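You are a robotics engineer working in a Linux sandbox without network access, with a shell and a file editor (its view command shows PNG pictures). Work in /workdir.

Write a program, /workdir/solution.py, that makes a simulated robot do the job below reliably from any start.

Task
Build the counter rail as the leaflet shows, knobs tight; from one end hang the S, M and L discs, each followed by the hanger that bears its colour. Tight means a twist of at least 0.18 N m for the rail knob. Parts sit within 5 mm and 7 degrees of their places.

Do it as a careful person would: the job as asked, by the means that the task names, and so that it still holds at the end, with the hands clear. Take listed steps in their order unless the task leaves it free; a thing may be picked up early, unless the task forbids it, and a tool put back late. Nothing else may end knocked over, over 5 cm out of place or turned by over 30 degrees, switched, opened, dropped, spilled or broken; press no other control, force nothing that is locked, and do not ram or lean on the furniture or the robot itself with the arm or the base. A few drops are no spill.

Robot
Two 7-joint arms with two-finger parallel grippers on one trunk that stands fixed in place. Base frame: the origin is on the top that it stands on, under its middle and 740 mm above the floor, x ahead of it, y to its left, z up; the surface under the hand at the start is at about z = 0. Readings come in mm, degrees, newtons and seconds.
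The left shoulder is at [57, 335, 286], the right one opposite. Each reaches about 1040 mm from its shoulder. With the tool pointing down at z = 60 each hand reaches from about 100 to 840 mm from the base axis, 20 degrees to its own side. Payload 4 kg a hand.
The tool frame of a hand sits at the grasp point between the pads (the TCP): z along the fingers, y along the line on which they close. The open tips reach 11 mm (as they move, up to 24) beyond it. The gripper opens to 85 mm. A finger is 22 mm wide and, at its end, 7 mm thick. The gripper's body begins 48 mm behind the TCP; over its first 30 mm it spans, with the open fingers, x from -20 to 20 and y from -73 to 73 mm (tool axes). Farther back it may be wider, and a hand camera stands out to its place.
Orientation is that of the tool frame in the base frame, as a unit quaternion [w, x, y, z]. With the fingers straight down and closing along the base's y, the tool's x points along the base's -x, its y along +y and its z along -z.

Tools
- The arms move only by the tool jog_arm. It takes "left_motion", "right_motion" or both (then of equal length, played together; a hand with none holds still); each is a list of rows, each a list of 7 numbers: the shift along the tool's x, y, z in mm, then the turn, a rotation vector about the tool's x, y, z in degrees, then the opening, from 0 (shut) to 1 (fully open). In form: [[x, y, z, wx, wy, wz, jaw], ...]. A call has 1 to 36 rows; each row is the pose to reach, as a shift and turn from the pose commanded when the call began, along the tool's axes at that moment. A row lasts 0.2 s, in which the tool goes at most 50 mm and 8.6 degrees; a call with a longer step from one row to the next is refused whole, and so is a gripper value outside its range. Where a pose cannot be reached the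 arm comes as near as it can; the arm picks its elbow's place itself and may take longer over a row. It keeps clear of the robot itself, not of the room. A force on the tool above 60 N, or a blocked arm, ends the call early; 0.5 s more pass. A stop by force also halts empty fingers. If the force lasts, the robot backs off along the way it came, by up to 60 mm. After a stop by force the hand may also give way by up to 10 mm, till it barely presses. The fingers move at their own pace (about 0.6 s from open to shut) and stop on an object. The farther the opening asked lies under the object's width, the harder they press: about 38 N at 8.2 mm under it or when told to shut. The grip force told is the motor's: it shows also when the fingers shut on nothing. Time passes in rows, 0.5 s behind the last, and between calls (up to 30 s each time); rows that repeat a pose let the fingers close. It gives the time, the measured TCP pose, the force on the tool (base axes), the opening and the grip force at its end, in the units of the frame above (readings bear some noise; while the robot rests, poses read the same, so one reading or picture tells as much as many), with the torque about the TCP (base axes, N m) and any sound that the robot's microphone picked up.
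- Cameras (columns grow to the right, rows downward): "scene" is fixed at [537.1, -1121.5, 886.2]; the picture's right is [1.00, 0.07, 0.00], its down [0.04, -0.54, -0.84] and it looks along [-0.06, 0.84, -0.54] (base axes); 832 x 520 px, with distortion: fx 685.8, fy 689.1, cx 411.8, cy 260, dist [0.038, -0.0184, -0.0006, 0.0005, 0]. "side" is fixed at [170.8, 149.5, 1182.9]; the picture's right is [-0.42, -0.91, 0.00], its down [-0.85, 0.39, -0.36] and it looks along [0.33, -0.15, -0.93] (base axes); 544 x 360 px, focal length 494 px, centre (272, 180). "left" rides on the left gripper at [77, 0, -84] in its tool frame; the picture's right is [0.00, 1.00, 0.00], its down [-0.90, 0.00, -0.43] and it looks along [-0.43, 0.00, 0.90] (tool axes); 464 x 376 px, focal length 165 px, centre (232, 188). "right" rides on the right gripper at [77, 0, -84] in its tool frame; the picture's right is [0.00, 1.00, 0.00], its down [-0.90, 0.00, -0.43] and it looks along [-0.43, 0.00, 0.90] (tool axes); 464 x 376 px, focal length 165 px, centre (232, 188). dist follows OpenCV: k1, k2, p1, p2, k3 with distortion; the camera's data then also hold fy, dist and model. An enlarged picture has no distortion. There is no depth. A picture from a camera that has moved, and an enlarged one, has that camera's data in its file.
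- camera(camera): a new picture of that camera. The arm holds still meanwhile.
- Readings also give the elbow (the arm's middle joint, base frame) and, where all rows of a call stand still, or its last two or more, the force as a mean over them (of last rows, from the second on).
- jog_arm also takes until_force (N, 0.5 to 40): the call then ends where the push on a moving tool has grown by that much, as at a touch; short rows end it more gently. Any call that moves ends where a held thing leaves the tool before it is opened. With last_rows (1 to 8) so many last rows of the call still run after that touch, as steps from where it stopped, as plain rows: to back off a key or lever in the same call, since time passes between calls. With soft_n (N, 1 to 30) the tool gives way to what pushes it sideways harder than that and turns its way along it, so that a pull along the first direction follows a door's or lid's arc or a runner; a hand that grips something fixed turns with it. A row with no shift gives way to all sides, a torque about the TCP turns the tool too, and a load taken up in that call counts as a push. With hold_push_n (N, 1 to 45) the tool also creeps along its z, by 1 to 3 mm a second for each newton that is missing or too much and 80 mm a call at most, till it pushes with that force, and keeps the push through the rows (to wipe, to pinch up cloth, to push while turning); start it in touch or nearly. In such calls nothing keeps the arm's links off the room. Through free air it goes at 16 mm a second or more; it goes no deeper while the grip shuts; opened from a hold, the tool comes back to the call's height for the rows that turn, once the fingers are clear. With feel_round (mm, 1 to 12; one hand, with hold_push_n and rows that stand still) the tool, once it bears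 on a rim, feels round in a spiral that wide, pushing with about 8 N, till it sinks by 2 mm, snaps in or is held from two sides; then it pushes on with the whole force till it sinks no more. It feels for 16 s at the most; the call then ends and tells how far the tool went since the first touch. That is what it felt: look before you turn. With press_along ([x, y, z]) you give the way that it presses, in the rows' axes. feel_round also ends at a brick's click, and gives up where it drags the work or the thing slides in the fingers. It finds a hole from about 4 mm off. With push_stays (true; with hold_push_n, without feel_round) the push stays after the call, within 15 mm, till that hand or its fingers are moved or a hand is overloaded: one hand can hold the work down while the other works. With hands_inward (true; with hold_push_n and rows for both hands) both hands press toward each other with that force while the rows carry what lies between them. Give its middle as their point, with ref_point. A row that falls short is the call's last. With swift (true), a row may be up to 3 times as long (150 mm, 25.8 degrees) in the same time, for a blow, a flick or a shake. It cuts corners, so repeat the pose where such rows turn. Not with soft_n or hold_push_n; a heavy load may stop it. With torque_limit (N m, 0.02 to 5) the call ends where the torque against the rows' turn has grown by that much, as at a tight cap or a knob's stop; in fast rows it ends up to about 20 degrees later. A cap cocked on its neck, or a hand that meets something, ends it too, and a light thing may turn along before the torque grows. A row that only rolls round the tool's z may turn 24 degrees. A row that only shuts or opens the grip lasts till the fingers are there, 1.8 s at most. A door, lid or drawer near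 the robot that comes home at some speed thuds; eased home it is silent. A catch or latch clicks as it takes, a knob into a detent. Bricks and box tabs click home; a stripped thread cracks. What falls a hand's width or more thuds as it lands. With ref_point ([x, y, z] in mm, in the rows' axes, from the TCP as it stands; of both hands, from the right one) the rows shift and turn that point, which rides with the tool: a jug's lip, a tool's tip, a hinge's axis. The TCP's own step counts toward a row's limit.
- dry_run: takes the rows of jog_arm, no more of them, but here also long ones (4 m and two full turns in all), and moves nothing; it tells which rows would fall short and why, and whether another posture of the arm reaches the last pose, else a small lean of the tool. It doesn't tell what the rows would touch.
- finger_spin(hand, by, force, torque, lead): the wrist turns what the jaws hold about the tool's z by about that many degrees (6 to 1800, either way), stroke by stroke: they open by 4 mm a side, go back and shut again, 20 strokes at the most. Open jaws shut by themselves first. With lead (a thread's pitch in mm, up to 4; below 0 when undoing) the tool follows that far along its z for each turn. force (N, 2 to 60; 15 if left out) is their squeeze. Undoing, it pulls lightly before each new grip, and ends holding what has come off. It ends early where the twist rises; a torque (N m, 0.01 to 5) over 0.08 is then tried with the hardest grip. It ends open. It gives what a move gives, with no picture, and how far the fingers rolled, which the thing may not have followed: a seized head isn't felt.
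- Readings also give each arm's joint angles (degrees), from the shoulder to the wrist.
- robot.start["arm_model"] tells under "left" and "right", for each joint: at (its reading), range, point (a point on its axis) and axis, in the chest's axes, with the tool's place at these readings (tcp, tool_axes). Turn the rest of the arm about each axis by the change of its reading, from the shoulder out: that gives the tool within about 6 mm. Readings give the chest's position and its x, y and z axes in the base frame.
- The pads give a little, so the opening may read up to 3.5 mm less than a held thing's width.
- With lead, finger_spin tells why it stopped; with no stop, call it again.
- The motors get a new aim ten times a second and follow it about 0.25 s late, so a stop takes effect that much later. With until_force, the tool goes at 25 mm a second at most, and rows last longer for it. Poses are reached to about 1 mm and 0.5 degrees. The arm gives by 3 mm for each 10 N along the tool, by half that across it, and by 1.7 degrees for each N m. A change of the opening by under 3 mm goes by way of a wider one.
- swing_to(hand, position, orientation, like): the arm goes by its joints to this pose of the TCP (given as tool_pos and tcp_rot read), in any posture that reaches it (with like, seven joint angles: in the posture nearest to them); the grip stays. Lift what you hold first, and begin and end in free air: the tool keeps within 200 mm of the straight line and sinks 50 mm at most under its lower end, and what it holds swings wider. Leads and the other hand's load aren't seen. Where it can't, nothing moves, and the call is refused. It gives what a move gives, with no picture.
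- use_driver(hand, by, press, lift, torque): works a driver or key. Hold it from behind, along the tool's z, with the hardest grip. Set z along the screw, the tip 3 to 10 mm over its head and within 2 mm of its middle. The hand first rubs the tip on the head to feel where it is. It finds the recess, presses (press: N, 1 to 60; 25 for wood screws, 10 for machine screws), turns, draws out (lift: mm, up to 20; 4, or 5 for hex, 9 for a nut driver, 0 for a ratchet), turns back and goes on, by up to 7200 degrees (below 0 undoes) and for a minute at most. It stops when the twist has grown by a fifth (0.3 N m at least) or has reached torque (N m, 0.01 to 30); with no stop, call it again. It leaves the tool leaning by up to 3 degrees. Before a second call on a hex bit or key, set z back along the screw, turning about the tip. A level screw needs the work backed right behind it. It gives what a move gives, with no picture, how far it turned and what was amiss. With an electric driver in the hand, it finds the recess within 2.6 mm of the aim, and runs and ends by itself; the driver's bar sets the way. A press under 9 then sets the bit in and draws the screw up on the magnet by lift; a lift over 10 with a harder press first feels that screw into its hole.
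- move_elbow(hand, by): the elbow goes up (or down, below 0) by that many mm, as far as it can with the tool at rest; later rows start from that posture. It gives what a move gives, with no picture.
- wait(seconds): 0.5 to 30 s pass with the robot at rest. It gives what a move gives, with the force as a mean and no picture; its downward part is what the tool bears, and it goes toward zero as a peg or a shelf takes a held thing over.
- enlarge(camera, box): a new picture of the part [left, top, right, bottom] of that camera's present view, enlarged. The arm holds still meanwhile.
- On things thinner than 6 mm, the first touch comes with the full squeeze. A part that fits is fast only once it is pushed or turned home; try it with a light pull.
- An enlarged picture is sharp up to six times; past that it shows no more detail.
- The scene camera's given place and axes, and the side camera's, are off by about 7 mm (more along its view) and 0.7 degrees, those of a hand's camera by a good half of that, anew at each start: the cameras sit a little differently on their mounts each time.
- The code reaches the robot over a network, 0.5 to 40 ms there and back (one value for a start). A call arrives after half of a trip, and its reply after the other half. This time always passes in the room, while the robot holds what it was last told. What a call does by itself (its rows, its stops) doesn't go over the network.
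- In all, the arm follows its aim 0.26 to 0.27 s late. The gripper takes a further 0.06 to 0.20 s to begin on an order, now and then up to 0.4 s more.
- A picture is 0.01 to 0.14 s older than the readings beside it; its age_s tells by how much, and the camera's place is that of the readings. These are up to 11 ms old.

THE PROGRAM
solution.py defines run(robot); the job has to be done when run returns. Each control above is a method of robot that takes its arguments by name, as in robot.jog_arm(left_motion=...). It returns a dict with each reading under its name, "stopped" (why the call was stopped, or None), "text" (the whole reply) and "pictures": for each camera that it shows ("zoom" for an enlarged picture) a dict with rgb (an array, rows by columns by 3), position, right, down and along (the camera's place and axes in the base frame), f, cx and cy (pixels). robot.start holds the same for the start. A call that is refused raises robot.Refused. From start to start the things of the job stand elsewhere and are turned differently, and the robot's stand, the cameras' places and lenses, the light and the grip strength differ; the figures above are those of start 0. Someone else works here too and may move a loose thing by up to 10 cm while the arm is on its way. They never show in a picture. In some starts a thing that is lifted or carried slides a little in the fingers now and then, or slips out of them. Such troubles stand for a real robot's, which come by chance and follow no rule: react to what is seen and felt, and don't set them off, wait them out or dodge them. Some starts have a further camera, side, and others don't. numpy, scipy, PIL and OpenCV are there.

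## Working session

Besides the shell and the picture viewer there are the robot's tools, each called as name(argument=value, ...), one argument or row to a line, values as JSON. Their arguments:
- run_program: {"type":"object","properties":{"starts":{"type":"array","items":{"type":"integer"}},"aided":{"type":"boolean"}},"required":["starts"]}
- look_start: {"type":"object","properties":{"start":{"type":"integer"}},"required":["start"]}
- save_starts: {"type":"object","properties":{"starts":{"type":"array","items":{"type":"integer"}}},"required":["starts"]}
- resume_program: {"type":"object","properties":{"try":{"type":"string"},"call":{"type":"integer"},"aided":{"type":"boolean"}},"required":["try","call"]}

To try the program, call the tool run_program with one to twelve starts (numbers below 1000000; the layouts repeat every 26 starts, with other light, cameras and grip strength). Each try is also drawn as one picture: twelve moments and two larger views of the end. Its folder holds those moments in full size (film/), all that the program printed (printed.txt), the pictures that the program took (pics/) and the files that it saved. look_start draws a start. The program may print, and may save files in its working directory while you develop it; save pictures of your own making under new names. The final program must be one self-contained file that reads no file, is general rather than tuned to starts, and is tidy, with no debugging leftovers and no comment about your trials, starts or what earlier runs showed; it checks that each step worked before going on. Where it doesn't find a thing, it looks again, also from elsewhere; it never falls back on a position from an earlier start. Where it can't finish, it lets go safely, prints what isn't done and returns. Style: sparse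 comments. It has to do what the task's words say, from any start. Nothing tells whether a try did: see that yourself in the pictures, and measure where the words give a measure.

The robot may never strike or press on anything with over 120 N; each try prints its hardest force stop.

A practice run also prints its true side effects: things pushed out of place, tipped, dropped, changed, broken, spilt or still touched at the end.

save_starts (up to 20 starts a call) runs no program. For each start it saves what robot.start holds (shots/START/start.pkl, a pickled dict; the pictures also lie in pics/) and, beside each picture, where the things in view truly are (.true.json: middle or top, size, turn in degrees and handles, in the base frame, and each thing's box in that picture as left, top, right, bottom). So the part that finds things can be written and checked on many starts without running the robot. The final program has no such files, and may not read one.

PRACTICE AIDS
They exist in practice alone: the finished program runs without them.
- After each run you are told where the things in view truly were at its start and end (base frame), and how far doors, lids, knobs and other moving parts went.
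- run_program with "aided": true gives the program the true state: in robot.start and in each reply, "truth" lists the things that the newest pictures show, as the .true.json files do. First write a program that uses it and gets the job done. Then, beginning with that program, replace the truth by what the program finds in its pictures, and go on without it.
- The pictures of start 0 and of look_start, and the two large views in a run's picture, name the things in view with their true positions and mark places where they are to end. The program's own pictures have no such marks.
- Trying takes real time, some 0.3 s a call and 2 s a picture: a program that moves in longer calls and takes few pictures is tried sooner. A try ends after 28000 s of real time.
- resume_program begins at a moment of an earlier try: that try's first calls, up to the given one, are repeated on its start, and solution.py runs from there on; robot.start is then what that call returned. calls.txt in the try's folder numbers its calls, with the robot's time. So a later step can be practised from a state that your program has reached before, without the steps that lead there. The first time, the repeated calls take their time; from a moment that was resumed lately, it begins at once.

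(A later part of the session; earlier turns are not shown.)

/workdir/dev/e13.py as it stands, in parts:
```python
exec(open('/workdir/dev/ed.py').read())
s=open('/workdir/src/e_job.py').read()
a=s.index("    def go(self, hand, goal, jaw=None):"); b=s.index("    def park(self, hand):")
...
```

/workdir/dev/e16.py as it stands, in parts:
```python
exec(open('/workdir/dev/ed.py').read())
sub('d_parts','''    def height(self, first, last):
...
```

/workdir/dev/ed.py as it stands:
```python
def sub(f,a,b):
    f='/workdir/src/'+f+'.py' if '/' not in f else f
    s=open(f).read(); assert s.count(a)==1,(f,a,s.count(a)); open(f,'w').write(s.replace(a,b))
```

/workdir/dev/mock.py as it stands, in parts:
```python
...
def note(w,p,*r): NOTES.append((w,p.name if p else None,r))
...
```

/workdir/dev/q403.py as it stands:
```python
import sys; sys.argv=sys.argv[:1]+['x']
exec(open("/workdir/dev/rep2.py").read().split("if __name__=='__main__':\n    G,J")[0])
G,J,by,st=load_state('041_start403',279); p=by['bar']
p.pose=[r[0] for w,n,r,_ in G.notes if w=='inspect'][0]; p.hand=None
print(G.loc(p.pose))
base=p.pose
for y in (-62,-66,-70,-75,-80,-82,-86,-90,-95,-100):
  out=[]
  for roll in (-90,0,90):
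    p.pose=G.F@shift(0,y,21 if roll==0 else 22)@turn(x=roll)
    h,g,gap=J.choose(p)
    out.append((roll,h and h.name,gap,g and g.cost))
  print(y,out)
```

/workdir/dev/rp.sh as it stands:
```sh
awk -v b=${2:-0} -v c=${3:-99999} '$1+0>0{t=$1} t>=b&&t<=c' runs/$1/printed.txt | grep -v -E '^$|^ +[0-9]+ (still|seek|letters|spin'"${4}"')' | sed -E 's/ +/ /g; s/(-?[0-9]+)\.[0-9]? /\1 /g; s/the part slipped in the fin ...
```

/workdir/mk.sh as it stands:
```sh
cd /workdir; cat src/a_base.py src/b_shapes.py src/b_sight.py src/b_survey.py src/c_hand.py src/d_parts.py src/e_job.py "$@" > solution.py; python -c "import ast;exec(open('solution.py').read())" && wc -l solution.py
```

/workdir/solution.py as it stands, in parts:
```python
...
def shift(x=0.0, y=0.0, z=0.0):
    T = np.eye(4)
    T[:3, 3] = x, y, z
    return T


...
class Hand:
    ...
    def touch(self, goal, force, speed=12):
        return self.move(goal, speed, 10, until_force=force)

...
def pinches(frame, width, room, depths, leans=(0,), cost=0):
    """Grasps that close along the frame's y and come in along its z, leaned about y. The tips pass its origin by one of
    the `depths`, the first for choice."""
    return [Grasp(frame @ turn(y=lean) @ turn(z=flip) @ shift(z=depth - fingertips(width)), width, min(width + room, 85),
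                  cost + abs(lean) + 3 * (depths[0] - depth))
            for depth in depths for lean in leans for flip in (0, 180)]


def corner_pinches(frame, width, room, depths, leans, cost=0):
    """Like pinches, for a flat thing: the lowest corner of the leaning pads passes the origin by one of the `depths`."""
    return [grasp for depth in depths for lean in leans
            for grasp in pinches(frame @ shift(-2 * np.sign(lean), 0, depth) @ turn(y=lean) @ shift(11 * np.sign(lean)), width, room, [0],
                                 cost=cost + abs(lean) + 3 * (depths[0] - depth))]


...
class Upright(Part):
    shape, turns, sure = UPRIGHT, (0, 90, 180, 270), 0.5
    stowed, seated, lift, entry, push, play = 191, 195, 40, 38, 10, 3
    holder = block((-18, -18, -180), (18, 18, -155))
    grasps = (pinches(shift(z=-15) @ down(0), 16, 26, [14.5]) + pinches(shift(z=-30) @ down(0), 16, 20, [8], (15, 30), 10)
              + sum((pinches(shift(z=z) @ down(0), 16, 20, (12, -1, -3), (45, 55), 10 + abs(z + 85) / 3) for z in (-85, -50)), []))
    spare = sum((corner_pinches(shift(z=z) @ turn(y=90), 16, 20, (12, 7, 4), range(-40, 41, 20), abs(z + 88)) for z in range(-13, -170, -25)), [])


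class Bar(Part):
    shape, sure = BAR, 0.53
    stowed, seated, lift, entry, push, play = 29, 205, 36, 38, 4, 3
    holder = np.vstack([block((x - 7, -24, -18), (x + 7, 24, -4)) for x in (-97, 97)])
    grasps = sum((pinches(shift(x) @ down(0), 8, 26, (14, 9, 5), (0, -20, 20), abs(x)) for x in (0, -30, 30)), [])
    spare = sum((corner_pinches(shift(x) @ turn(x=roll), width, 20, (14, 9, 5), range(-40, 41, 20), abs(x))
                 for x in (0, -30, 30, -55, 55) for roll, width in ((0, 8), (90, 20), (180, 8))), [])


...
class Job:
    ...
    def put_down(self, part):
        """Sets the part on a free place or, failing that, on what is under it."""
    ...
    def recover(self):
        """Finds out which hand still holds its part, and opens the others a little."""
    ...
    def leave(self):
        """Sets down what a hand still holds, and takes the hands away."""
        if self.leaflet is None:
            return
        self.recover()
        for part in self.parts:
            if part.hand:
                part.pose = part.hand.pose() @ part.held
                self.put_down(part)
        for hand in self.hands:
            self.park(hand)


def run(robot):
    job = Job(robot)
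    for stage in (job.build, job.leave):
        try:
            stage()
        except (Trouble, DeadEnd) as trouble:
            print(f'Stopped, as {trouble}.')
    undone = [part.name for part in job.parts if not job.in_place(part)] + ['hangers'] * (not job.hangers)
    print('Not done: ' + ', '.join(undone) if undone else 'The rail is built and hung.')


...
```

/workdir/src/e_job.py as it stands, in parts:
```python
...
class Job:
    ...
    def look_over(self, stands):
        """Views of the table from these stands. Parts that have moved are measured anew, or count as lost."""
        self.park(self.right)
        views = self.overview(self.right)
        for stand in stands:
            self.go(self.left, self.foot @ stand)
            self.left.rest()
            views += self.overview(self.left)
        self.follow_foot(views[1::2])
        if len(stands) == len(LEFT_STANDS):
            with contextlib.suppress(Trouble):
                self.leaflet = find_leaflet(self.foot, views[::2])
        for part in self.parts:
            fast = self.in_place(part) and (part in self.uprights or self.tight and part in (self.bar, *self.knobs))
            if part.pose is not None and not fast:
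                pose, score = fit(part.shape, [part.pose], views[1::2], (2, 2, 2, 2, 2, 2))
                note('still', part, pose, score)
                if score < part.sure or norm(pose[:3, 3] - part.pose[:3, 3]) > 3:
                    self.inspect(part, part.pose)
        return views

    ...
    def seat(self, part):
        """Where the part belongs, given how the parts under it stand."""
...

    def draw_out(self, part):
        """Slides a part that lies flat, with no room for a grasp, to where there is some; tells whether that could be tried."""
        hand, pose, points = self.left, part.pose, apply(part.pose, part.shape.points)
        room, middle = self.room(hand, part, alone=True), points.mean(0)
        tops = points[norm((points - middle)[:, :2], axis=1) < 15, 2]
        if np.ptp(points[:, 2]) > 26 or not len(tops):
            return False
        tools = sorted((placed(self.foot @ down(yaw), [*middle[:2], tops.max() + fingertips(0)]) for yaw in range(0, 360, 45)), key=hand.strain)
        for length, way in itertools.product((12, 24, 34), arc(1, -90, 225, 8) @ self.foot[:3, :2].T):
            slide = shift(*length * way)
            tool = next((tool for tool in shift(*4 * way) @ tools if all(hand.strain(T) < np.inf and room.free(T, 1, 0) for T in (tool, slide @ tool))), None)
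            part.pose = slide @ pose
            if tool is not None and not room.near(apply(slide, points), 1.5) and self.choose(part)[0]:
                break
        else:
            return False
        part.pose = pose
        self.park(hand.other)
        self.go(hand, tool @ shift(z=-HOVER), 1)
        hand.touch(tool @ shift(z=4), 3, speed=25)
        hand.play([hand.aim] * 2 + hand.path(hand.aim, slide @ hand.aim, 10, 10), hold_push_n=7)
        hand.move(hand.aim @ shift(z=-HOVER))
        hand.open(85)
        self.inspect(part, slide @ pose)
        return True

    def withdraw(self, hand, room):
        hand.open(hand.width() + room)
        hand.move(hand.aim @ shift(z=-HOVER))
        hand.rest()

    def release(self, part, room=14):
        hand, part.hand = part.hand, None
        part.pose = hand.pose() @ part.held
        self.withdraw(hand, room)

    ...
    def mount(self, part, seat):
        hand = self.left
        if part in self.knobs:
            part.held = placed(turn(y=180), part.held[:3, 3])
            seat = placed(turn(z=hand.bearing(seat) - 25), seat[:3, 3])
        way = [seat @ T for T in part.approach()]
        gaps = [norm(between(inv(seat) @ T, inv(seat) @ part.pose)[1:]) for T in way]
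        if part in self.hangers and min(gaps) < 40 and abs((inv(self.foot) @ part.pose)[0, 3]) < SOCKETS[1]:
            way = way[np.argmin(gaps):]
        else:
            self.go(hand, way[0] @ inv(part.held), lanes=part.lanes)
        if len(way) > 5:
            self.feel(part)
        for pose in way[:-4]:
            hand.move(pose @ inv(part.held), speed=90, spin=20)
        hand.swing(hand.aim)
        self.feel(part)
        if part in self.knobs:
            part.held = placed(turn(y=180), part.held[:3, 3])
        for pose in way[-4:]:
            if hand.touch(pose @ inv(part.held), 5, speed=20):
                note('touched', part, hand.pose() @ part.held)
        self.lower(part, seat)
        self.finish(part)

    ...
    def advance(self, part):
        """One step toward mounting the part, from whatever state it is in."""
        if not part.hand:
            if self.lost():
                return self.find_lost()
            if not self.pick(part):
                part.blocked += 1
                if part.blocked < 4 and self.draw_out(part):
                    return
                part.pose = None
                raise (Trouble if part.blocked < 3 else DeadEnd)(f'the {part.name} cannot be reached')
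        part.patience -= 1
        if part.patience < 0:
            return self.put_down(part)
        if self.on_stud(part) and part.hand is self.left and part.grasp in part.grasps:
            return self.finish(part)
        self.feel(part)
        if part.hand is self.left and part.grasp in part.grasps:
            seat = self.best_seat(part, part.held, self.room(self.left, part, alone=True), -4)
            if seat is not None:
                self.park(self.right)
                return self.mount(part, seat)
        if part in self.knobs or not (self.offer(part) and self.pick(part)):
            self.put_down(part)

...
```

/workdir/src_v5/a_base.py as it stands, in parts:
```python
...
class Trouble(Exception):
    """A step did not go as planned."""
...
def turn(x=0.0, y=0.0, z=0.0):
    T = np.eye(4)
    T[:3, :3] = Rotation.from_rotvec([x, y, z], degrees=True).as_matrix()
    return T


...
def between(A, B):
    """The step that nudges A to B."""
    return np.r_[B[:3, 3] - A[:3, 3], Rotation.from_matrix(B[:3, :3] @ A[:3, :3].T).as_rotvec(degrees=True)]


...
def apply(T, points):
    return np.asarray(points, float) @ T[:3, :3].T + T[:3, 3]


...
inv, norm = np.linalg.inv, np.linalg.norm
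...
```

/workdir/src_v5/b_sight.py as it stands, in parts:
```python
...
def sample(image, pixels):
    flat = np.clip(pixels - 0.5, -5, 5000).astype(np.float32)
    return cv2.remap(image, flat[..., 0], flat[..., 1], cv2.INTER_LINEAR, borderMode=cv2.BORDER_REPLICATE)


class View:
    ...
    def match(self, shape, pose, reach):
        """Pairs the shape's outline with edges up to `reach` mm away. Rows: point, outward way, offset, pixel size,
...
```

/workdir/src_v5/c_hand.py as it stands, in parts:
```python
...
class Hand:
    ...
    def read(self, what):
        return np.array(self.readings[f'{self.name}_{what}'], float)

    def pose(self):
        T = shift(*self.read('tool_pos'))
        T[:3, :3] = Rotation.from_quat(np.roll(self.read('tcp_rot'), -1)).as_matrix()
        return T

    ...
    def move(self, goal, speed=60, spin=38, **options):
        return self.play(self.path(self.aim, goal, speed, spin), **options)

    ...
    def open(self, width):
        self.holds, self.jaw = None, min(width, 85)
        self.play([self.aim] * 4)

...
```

```bash
cd /workdir; sh dev/rp.sh 042_start403 220 520 '|guess|elbow'; echo; for s in 401 406 407; do echo == $s; grep -E "DROP|GAVE|^[a-z]+ [a-z]*:|^bar|Not done|built" runs/042_start$s/printed.txt | cut -c1-130; done; sh dev/rp.sh 042_start406 1150 9999 '|guess|elbow|foot|leaflet' | grep -E "hanger|last"
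```

```text
 267 foot None [-0 -0 -0 0 -0 0 ] 0.51
 267 leaflet None [-34 176 0 -0 -0 -0.7] 0.55
 267 TRUTH None notched bar [-1 -83 21.9] yaw 0.00 tilt 90 109
 328 inspect bar [-1 -83 21 -89 0 -0.3] 0.77
 328 choose bar right [28 -84 36 -179 0 -0 ] 20 45
 361 spot bar [-1 -83 20 -90 0 -0.3] 0.72
 366 spot bar [-2 -83 20 -90 0 -0.2] 0.75
 371 feel bar [-1 -83 56 -90 0 -0.2] 0.69
 371 offer bar right [-81 31 339 -148 61 -11 ] [-114 84 330 -49 -119 84.3]
 386 feel bar [-100 55 327 -66 27 -39.1] 0.71
 386 choose bar left [-115 83 330 103 -42 -30.2] 8 30
 395 spot bar [-100 55 327 -65 27 -39.1] 0.69
 399 spot bar [-100 55 327 -65 27 -39.2] 0.68
 413 feel bar [-99 55 326 -64 26 -39.3] 0.63
 438 feel bar [0 -1 238 0 1 0 ] 0.66
 445 lower bar [0 -1 204 -0 -0 -0.1] 0 -0.37
 450 spot bar [0 -0 204 1 -0 -0.1] 0.71
 450 choose first knob left [278 -123 40 154 -83 11.2] 27.60 0.64
 459 spot first knob [280 -125 25 0 0 -17.1] 0.75
 464 spot first knob [280 -124 25 0 0 -17.1] 0.74
 468 feel first knob [280 -126 56 0 0 -17.1] 0.74
 468 put first knob [210 -100 24 -0 -0 -17.3] 8.00 68
 477 choose first knob left [209 -101 40 -158 86 0.2] 27.60 0
 479 spot first knob [209 -101 25 0 0 -17.1] 0.74
 484 spot first knob [208 -100 25 0 0 -17.1] 0.72
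 488 feel first knob [208 -101 55 0 0 -17.1] 0.75
 507 feel first knob [-189 -1 252 -0 -0 -125.7] 0.66
 511 lower first knob [-190 -0 234 -0 -0 -125.7] 0 0.29
 516 spot first knob [-189 0 234 -0 -0 -125.7] 0.74
 516 choose second knob left [367 -122 39 156 -71 22.3] 27.60 2.56

== 401
   278 FORCED DROP at [ -95.3 -106.7   54.6]
first knob: the part slipped in the fingers
   504 FORCED DROP at [288.   -7.8 196.6]
yellow disc: the part slipped in the fingers
GAVE UP yellow disc searches
   702 FORCED DROP at [273.8 -28.1 181.9]
green disc: the part slipped in the fingers
green disc: left hand out of reach, approached as far as the arm can: row 15 (row 15: joint 6 at its end (1 is at the shoulder); s
  1047 FORCED DROP at [-34.1 114.3 245.1]
green hanger: the part slipped in the fingers
The rail is built and hung.
== 406
   286 FORCED DROP at [-190.1   -6.8  244.8]
first knob: the part slipped in the fingers
GAVE UP first knob searches
   768 FORCED DROP at [301.6  -9.2 174.1]
yellow disc: the part slipped in the fingers
yellow disc: stopped in row 5 (right hand): the held thing left the tool; the commanded pose is now the measured one
yellow disc: the yellow disc is not where it was
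  1282 FORCED DROP at [289.1 -11.7 192.8]
red disc: the part slipped in the fingers
  1608 FORCED DROP at [-52.4 114.5 324.5]
red hanger: the part slipped in the fingers
The rail is built and hung.
== 407
   225 FORCED DROP at [  0.1 -35.9 192.2]
bar: the part slipped in the fingers
first knob: the part slipped in the fingers
   682 FORCED DROP at [277.  -26.9 198.2]
green disc: the part slipped in the fingers
   832 FORCED DROP at [313.2 -16.9 178.5]
red disc: the part slipped in the fingers
  1104 FORCED DROP at [  6.3  99.4 333.8]
red hanger: the part slipped in the fingers
The rail is built and hung.
 1470 choose yellow hanger left [-333 12 161 112 -112 25.4] 6 19.50
 1476 spot yellow hanger [-332 -20 139 -0 1 -0 ] 0.70
 1482 spot yellow hanger [-332 -20 139 -0 1 -0 ] 0.81
 1489 feel yellow hanger [-332 -17 207 -0 1 -0.1] 0.68
 1501 feel yellow hanger [-74 88 335 38 -0 0 ] 0.73
 1508 feel yellow hanger [-74 18 274 35 -0 -0 ] 0.69
 1520 lower yellow hanger [-76 -1 191 -0 -0 -0.1] 0 -0.60
 1525 spot yellow hanger [-75 -0 191 1 0 0.1] 0.76
 1525 choose green hanger left [-388 9 155 112 -112 25.5] 6 0.00
 1530 spot green hanger [-388 -19 139 -0 0 -0 ] 0.61
 1536 spot green hanger [-387 -19 139 -0 1 0 ] 0.81
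 1543 feel green hanger [-387 -19 210 -0 1 -0.1] 0.62
 1557 feel green hanger [25 90 333 38 -0 -0.1] 0.75
 1564 feel green hanger [24 18 274 34 -0 -0.1] 0.72
 1577 lower green hanger [24 -0 191 0 0 -0.1] 0 0.08
 1582 spot green hanger [24 -0 191 2 0 0 ] 0.76
 1582 choose red hanger left [-278 9 155 112 -112 25.4] 6 0.00
 1587 spot red hanger [-277 -20 139 -0 1 -0 ] 0.69
 1593 spot red hanger [-277 -19 139 -0 1 -0 ] 0.83
 1599 feel red hanger [-277 -19 208 -0 1 -0 ] 0.78
red hanger: slip
 1656 TRUTH None large child hanger [23 166 52.8] yaw 129.00 tilt 129 471
 1722 inspect red hanger [63 169 19 43 124 26 ] 0.71
 1722 choose red hanger right [-31 150 111 -127 -92 -4.4] 6 28.00
 1741 spot red hanger [62 169 19 43 124 26 ] 0.73
 1746 spot red hanger [63 170 19 43 124 26 ] 0.73
 1750 feel red hanger [63 169 30 43 124 25.8] 0.72
 1750 offer red hanger right [-81 31 339 101 132 41.1] [38 126 340 104 -15 -45.5]
 1766 feel red hanger [35 96 327 -0 92 39.9] 0.72
 1766 choose red hanger left [38 127 340 103 -16 -45.8] 6 0.00
 1773 spot red hanger [34 96 327 -0 92 40.2] 0.70
 1778 spot red hanger [35 96 327 -0 92 40.1] 0.69
 1792 feel red hanger [35 97 327 -0 92 40 ] 0.71
 1802 feel red hanger [124 90 334 37 0 -0 ] 0.77
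 1808 feel red hanger [124 18 273 35 0 0.2] 0.75
 1821 lower red hanger [125 -0 191 -0 -0 0.1] 0 -0.11
 1825 spot red hanger [125 0 191 1 0 0.3] 0.77
```

```bash
cd /workdir; grep -E "still +(yellow|green|red) hanger" runs/042_start406/printed.txt | tail -6 | cut -c1-120;  grep -E "still +(yellow|green|red) hanger" runs/042_start403/printed.txt | tail -3 | cut -c1-120; grep -E "still +(yellow|green|red) hanger" runs/041_start401/printed.txt | tail -6| cut -c1-120; python - <<'E'
import glob,re,numpy as np
rows={}
for f in sorted(glob.glob('/workdir/runs/03[89]_*/printed.txt')):
    L=[l for l in open(f) if ' still ' in l]
    last=L[-1].split()[0] if L else None
    for l in L:
        if abs(int(l.split()[0])-int(last))<4:
            m=re.match(r'\s*\d+ still\s+(.*?) \[(.*?)\] ([\d.]+)',l); v=np.array(m.group(2).split(),float)
            from scipy.spatial.transform import Rotation as R
            r=R.from_rotvec(v[3:],degrees=True); e=min(((R.from_rotvec([0,0,y],degrees=True)*r).as_rotvec(degrees=True) for y in (0,180)),key=np.linalg.norm)
            rows.setdefault(m.group(1),[]).append([*abs(e),float(m.group(3))])
for k,v in rows.items(): print(k,len(v),np.max(v,0).round(1),np.min(v,0)[3])
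E
```

```text
  1064 still   red hanger [-277.9  -20.   138.9    0.     1.1    0. ] 0.68
  1332 still   yellow hanger [-332.5  -20.1  138.9    0.1    1.2   -0.1] 0.57
  1332 still   green hanger [-387.9  -20.   138.7    0.1    1.1   -0. ] 0.65
  1332 still   red hanger [-277.9  -20.   138.9    0.     1.1   -0. ] 0.68
  1656 still   yellow hanger [-74.8  -0.6 191.4   0.9   0.1  -8.9] 0.58
  1656 still   green hanger [ 24.3  -0.4 191.4   2.9   0.1   0. ] 0.57
   937 still   red hanger [-278.   -20.   139.1   -0.     1.     0. ] 0.66
  1218 still   yellow hanger [-75.5  -0.3 191.6   1.8   0.1  -0.3] 0.59
  1218 still   green hanger [ 24.8  -0.2 191.6   0.    0.1  -4. ] 0.58
   794 still   green hanger [-387.9  -19.9  139.    -0.     1.1    0. ] 0.63
   794 still   red hanger [-277.9  -20.   139.    -0.1    1.     0. ] 0.65
  1045 still   yellow hanger [-75.3   0.4 191.9   2.4   0.1   0.1] 0.59
  1045 still   red hanger [-277.9  -20.   139.3   -0.2    1.     0. ] 0.66
  1174 still   yellow hanger [-75.5   1.4 192.1  -4.3   3.3   6.9] 0.55
  1174 still   red hanger [-278.1  -20.   138.8   -0.1    1.     0. ] 0.66
yellow disc 24 [ 0.3 26.2  0.7  0.6] 0.41
green disc 23 [0.6 0.3 0.4 0.6] 0.45
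red disc 24 [1.  0.4 0.6 0.6] 0.49
yellow hanger 24 [3.5 1.1 0.3 0.6] 0.51
green hanger 24 [3.7 1.  0.4 0.6] 0.51
red hanger 24 [4.1 1.  0.4 0.7] 0.51
bar 1 [0.5 0.1 0.  0.7] 0.67
second knob 1 [ 0.4  0.2 73.   0.8] 0.76
```

```bash
cd /workdir; export OMP_NUM_THREADS=1
python - <<'E'
exec(open('dev/ed.py').read())
sub('e_job',"""                if score < part.sure or norm(pose[:3, 3] - part.pose[:3, 3]) > 3:
""","""                step = between(part.pose, pose)
                if score < part.sure or norm(step[:3]) > 3 or norm(step[3:]) > 4.5 and part not in self.knobs:
""")
E
cat > dev/cfg2.py <<'E'

SALT, LAST, CAP = 'e', 10, 1700
def WHICH(rng): return ([rng.choice([2, 3, 3])] + rng.sample([5, 6, 7], 2) + rng.sample([8, 9, 10], 1))[:1]
ONCE = set()
_pick0, _lower0, _finish0 = Job.pick, Job.lower, Job.finish
def pick0(self, part):
    if part is self.bar and 'bar' not in ONCE and np.ptp(apply(part.pose, part.shape.points)[:, 2]) < 26 and abs(part.pose[2, 2]) < 0.5:
        ONCE.add('bar'); part.blocked += 1
        choose = self.choose; start = part.pose
        self.choose = lambda p: choose(p) if apply(inv(self.foot), p.pose[:3, 3])[1] < -92 else (None, None, None)
        print('DRAW', self.draw_out(part)); del self.choose
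        raise Trouble('drawn')
    return _pick0(self, part)
Job.pick = pick0
def finish0(self, part):
    if self.hangers and part is self.hangers[1] and 'h' not in ONCE:
        ONCE.add('h'); seat = self.seat(part)
        self.left.move(seat @ turn(z=11) @ inv(part.held), speed=10, spin=5)
        self.release(part); part.pose = seat; print('TWISTED')
        return
    _finish0(self, part)
Job.finish = finish0
E
sh mk.sh dev/trace.py dev/cfg2.py dev/drop3.py
```

```text
1924 solution.py
```

run_program(
  starts=[403],
  aided=true,
)

```text
start 403: the program ran to its end; ended at 555 s after 371 calls; force stops 0; side effects: none; picture: runs/043_start403/film.png
truly, at the start (base frame, mm): rail upright middle [629.0, 290.0, 117.0], turned 45.0 degrees; rail upright middle [693.0, 354.0, 117.0], turned 45.0 degrees; notched bar middle [580.0, -57.0, 29.0], turned 45.0 degrees; yellow size disc middle [774.0, 293.0, 48.0], turned 45.0 degrees; small child hanger middle [266.0, -215.0, 86.0], turned 45.0 degrees; green size disc middle [697.0, 216.0, 48.0], turned 45.0 degrees; medium child hanger middle [227.0, -254.0, 86.0], turned 45.0 degrees; red size disc middle [735.0, 255.0, 48.0], turned 45.0 degrees; large child hanger middle [304.0, -176.0, 86.0], turned 45.0 degrees; rail knob middle [774.0, 145.0, 25.0], turned 45.0 degrees; rail knob middle [838.0, 209.0, 25.0], turned 45.0 degrees; rail foot middle [488.0, 35.0, 26.0], turned 45.0 degrees; rail board middle [502.0, 21.0, 32.0], turned 45.0 degrees
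truly, at the end (base frame, mm): rail upright middle [354.0, -99.0, 121.0], turned 46.0 degrees; rail upright middle [622.0, 170.0, 121.0], turned -46.0 degrees; notched bar middle [545.0, -25.0, 22.0], turned 45.0 degrees; yellow size disc middle [774.0, 293.0, 48.0], turned 45.0 degrees; small child hanger middle [266.0, -215.0, 86.0], turned 45.0 degrees; green size disc middle [697.0, 216.0, 48.0], turned 45.0 degrees; medium child hanger middle [227.0, -254.0, 86.0], turned 45.0 degrees; red size disc middle [735.0, 255.0, 48.0], turned 45.0 degrees; large child hanger middle [305.0, -176.0, 86.0], turned 45.0 degrees; rail knob middle [774.0, 145.0, 25.0], turned 45.0 degrees; rail knob middle [838.0, 209.0, 25.0], turned 45.0 degrees; rail leaflet middle [274.0, 203.0, 133.0], turned 44.0 degrees
```

```bash
cd /workdir; tail -n 40 runs/043_start403/printed.txt | grep -v still | cut -c1-150
```

```text
(no output)
```

```bash
cd /workdir; grep -v -E "^\s*$|still" runs/043_start403/printed.txt | tail -n 22 | cut -c1-150; tail -n 75 runs/043_start403/calls.txt | awk '{printf "%s:%s ", $2, $4}'; uptime; ps aux --sort=-%cpu | head -4 | cut -c1-150
```

```text
   204 spot    bar [   0.6 -130.4   28.9   -0.1   -0.5  180. ] 0.71 pics 97-101
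   209 spot    bar [   0.3 -130.2   28.9   -0.3   -0.5  180. ] 0.72 pics 102-103
   214 feel    bar [  -0.6 -130.6   65.3   -0.2   -1.1  180. ] 0.69 pics 104-108 -2.40 8.10
   218 FORCED DROP at [  0.1 -83.5  85.5]
bar: the part slipped in the fingers
   268 foot    None [-0.2 -0.  -0.   0.  -0.   0. ] 0.51
   268 leaflet None [-34.3 176.2   0.   -0.   -0.   -0.7] 0.56
   268 TRUTH   None notched bar [ -2.3 -83.2  21.8] yaw 0.00 tilt 90 109
   268 seek    bar [-25.2 -88.6  15.    0.   -7.7 179.8] 0.27
   268 guess   bar [  -2.1  -83.    22.     0.2 -126.8  127.5] 0.54
   324 inspect bar [ -2.6 -82.8  21.9   0.1 126.5 127.9] 0.74 pics 133-143
   373 inspect bar [ -2.6 -82.9  21.7   0.1 126.7 127.8] 0.75 pics 144-154
DRAW True
bar: drawn
   442 inspect bar [ -2.7 -82.9  21.8   0.1 126.6 127.8] 0.75 pics 155-165
   501 elbow left [ 25.  45. -42.  73.  42.  84.  65.] [ 37.  39. -18.  74.  26.  77.  75.]
   517 inspect bar [ -2.6 -82.8  21.7   0.1 126.6 127.9] 0.76 pics 166-176
GAVE UP bar the bar cannot be reached
Stopped, as the bar cannot be reached.
Not done: bar, first knob, second knob, yellow disc, green disc, red disc, yellow hanger, green hanger, red hanger
RSS 345 CPU 192
END 555.0 ['bar', 'first knob', 'second knob', 'yellow disc', 'green disc', 'red disc', 'yellow hanger', 'green hanger', 'red hanger'] 
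370.9:jog_arm 372.1:jog_arm 373.0:jog_arm 373.1:enlarge 373.1:enlarge 373.1:enlarge 403.5:jog_arm 404.3:jog_arm 407.9:jog_arm 410.0:jog_arm 411.8:jog_arm 413.7:jog_arm 414.7:jog_arm 416.7:jog_arm 417.6:jog_arm 417.6:enlarge 417.7:enlarge 417.7:enlarge 420.5:jog_arm 421.3:jog_arm 423.0:jog_arm 423.0:enlarge 423.1:enlarge 425.0:jog_arm 429.8:jog_arm 431.7:jog_arm 432.9:jog_arm 433.8:jog_arm 433.8:enlarge 433.8:enlarge 433.9:enlarge 435.4:jog_arm 440.2:jog_arm 441.3:jog_arm 442.2:jog_arm 442.3:enlarge 442.3:enlarge 442.3:enlarge 473.5:jog_arm 474.2:jog_arm 477.8:jog_arm 480.0:jog_arm 481.8:jog_arm 483.7:jog_arm 485.5:jog_arm 487.4:jog_arm 488.4:jog_arm 488.4:enlarge 488.4:enlarge 488.4:enlarge 491.3:jog_arm 492.8:jog_arm 493.8:jog_arm 493.8:enlarge 493.8:enlarge 496.5:jog_arm 501.3:jog_arm 502.9:move_elbow 504.9:jog_arm 506.8:jog_arm 507.8:jog_arm 507.8:enlarge 507.8:enlarge 507.9:enlarge 510.1:jog_arm 514.9:jog_arm 516.1:jog_arm 517.0:jog_arm 517.0:enlarge 517.1:enlarge 517.1:enlarge 547.4:jog_arm 552.9:jog_arm 554.1:jog_arm 555.0:jog_arm  18:17:38 up  6:18,  0 users,  load average: 0.01, 0.15, 0.23
USER       PID %CPU %MEM    VSZ   RSS TTY      STAT START   TIME COMMAND
root         1  0.5  0.3  65964 13632 ?        S<Ll 11:59   2:03 /process_api --firecracker-init --addr 0.0.0.0:2024 --max-ws-buffer-size 32768 --bloc
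root       448  0.5  0.0      0     0 ?        I    11:59   1:58 [kdamond.0]
```

```bash
cd /workdir; export OMP_NUM_THREADS=1
python - <<'E'
exec(open('dev/ed.py').read())
s=open('src/e_job.py').read()
a=s.index("    def draw_out(self, part):"); b=s.index("    def withdraw(self, hand, room):")
open('src/e_job.py','w').write(s[:a]+s[b:])
sub('e_job',"""                if part.blocked < 4 and self.draw_out(part):
                    return
""","")
sub('d_parts',"""    spare = sum((corner_pinches(shift(z=z) @ turn(y=90), 16, 20, (12, 7, 4), range(-40, 41, 20), abs(z + 88)) for z in range(-13, -170, -25)), [])
""","""    spare = (sum((corner_pinches(shift(z=z) @ turn(y=90), 16, 20, (12, 7, 4), range(-40, 41, 20), abs(z + 88)) for z in range(-13, -170, -25)), [])
             + pinches(shift(z=-88) @ turn(y=90), 16, 20, [-4.2], cost=150))
""")
sub('d_parts',"""    spare = sum((corner_pinches(shift(x) @ turn(x=roll), width, 20, (14, 9, 5), range(-40, 41, 20), abs(x))
                 for x in (0, -30, 30, -55, 55) for roll, width in ((0, 8), (90, 20), (180, 8))), [])
""","""    spare = (sum((corner_pinches(shift(x) @ turn(x=roll), width, 20, (14, 9, 5), range(-40, 41, 20), abs(x))
                  for x in (0, -30, 30, -55, 55) for roll, width in ((0, 8), (90, 20), (180, 8))), [])
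             + pinches(turn(x=90), 20, 20, [-1.2], cost=150))
""")
E
sed -i 's/for y in (-62.*/for y in (-74,-77,-79,-82,-86):/' dev/q403.py; python dev/q403.py
cat > dev/final.py <<'E'
import re
parts=[open(f'/workdir/src/{n}.py').read() for n in 'a_base b_shapes b_sight b_survey c_hand d_parts e_job'.split()]
s=''.join(parts)
s=s.replace("""            if hand.touch(pose @ inv(part.held), 5, speed=20):
                note('touched', part, hand.pose() @ part.held)
""","""            hand.touch(pose @ inv(part.held), 5, speed=20)
""")
s=re.sub(r'(?m)^ *note\(.*\)\n','',s)
assert 'note' not in s
open('/workdir/solution.py','w').write(s)
E
python dev/final.py; python -m pyflakes solution.py 2>&1 | head; python -c "exec(open('solution.py').read())"; wc -l solution.py; grep -n -E "open\(|print\(|#" solution.py | cut -c1-150; awk 'length>150' solution.py | wc -l; python dev/mock.py nom 2>&1 | grep -c " ok "
```

```text
[  0.4 -82.3  22.  -89.2   0.2  -0.2]
-74 [(-90, None, None, None), (0, None, None, None), (90, None, None, None)]
-77 [(-90, 'left', 28, 150.0), (0, None, None, None), (90, 'left', 28, 150.0)]
-79 [(-90, 'left', 28, 150.0), (0, 'left', 16, 15), (90, 'left', 28, 150.0)]
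-82 [(-90, 'left', 28, 150.0), (0, 'left', 16, 15), (90, 'left', 28, 150.0)]
-86 [(-90, 'right', 28, 45), (0, 'left', 16, 15), (90, 'right', 28, 45)]
python3.13: No module named pyflakes
1750 solution.py
32:# Geometry
110:# Shapes
280:# Sight
591:# Hands
757:    def open(self, width):
788:# Parts
989:# Room
1106:# Finding things
1161:                print(f'Looking again, as {trouble}.')
1360:    # Moving about
1443:    # Picking up and regrasping
1530:        hand.open(hand.width() + room)
1604:    # Mounting
1701:                    hand.open(hand.width() + 16)
1727:                print(f'{part.name if part else "last look"}: {trouble}')
1748:            print(f'Stopped, as {trouble}.')
1750:    print('Not done: ' + ', '.join(undone) if undone else 'The rail is built and hung.')
6
22
```

```bash
cd /workdir; export OMP_NUM_THREADS=1
python - <<'E'
exec(open('dev/ed.py').read())
sub('e_job',"""                part.pose = part.hand.pose() @ part.held
                self.put_down(part)
        for hand in self.hands:
""","""                part.pose = part.hand.pose() @ part.held
                with contextlib.suppress(Trouble):
                    self.put_down(part)
                self.recover()
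        for hand in self.hands:
""")
sub('e_job',"except (Trouble, DeadEnd) as trouble:","except Exception as trouble:")
E
python dev/final.py; python - <<'E'
import ast,collections
src=open('/workdir/solution.py').read(); tree=ast.parse(src)
loads=collections.Counter(n.id for n in ast.walk(tree) if isinstance(n,ast.Name) and isinstance(n.ctx,ast.Load))
attrs=collections.Counter(n.attr for n in ast.walk(tree) if isinstance(n,ast.Attribute) and isinstance(n.ctx,ast.Load))
for n in ast.walk(tree):
    if isinstance(n,(ast.FunctionDef,ast.ClassDef)) and not loads[n.name] and not attrs[n.name] and not n.name.startswith('__'): print('unused def',n.name)
    if isinstance(n,ast.FunctionDef):
        st={x.id for x in ast.walk(n) if isinstance(x,ast.Name) and isinstance(x.ctx,ast.Store)}|{a.arg for a in n.args.args}
        ld={x.id for x in ast.walk(n) if isinstance(x,ast.Name) and isinstance(x.ctx,ast.Load)}
        u=st-ld-{'_','self'}
        if u: print(n.name,u)
    if isinstance(n,ast.Attribute) and isinstance(n.ctx,ast.Store) and not attrs[n.attr]: print('attr',n.attr)
for n in tree.body:
    if isinstance(n,ast.Assign):
        for x in ast.walk(n):
            if isinstance(x,ast.Name) and isinstance(x.ctx,ast.Store) and not loads[x.id]: print('global',x.id)
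    if isinstance(n,(ast.Import,ast.ImportFrom)):
        for a in n.names:
            if not loads[a.asname or a.name]: print('import',a.name)
E
awk 'length>150{print FNR": "length}' solution.py; grep -n -i -E "truth|start[0-9]|debug|trial[^s]" solution.py | cut -c1-140; python dev/mock.py nom 2>&1 | grep -c " ok "; sed -n 1728,1760p solution.py; cp solution.py /workdir/dev/final_v1.py
```

```text
879: 154
889: 157
904: 156
910: 153
1124: 159
1576: 167
1237:        trials = sorted((trial for trial in trials if self.plausible(part, trial[0])), key=lambda trial: -trial[1] ** 2 * trial[2])[:3]
22

    def leave(self):
        """Sets down what a hand still holds, and takes the hands away."""
        if self.leaflet is None:
            return
        self.recover()
        for part in self.parts:
            if part.hand:
                part.pose = part.hand.pose() @ part.held
                with contextlib.suppress(Trouble):
                    self.put_down(part)
                self.recover()
        for hand in self.hands:
            self.park(hand)


def run(robot):
    job = Job(robot)
    for stage in (job.build, job.leave):
        try:
            stage()
        except Exception as trouble:
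            print(f'Stopped, as {trouble}.')
    undone = [part.name for part in job.parts if not job.in_place(part)] + ['hangers'] * (not job.hangers)
    print('Not done: ' + ', '.join(undone) if undone else 'The rail is built and hung.')
```

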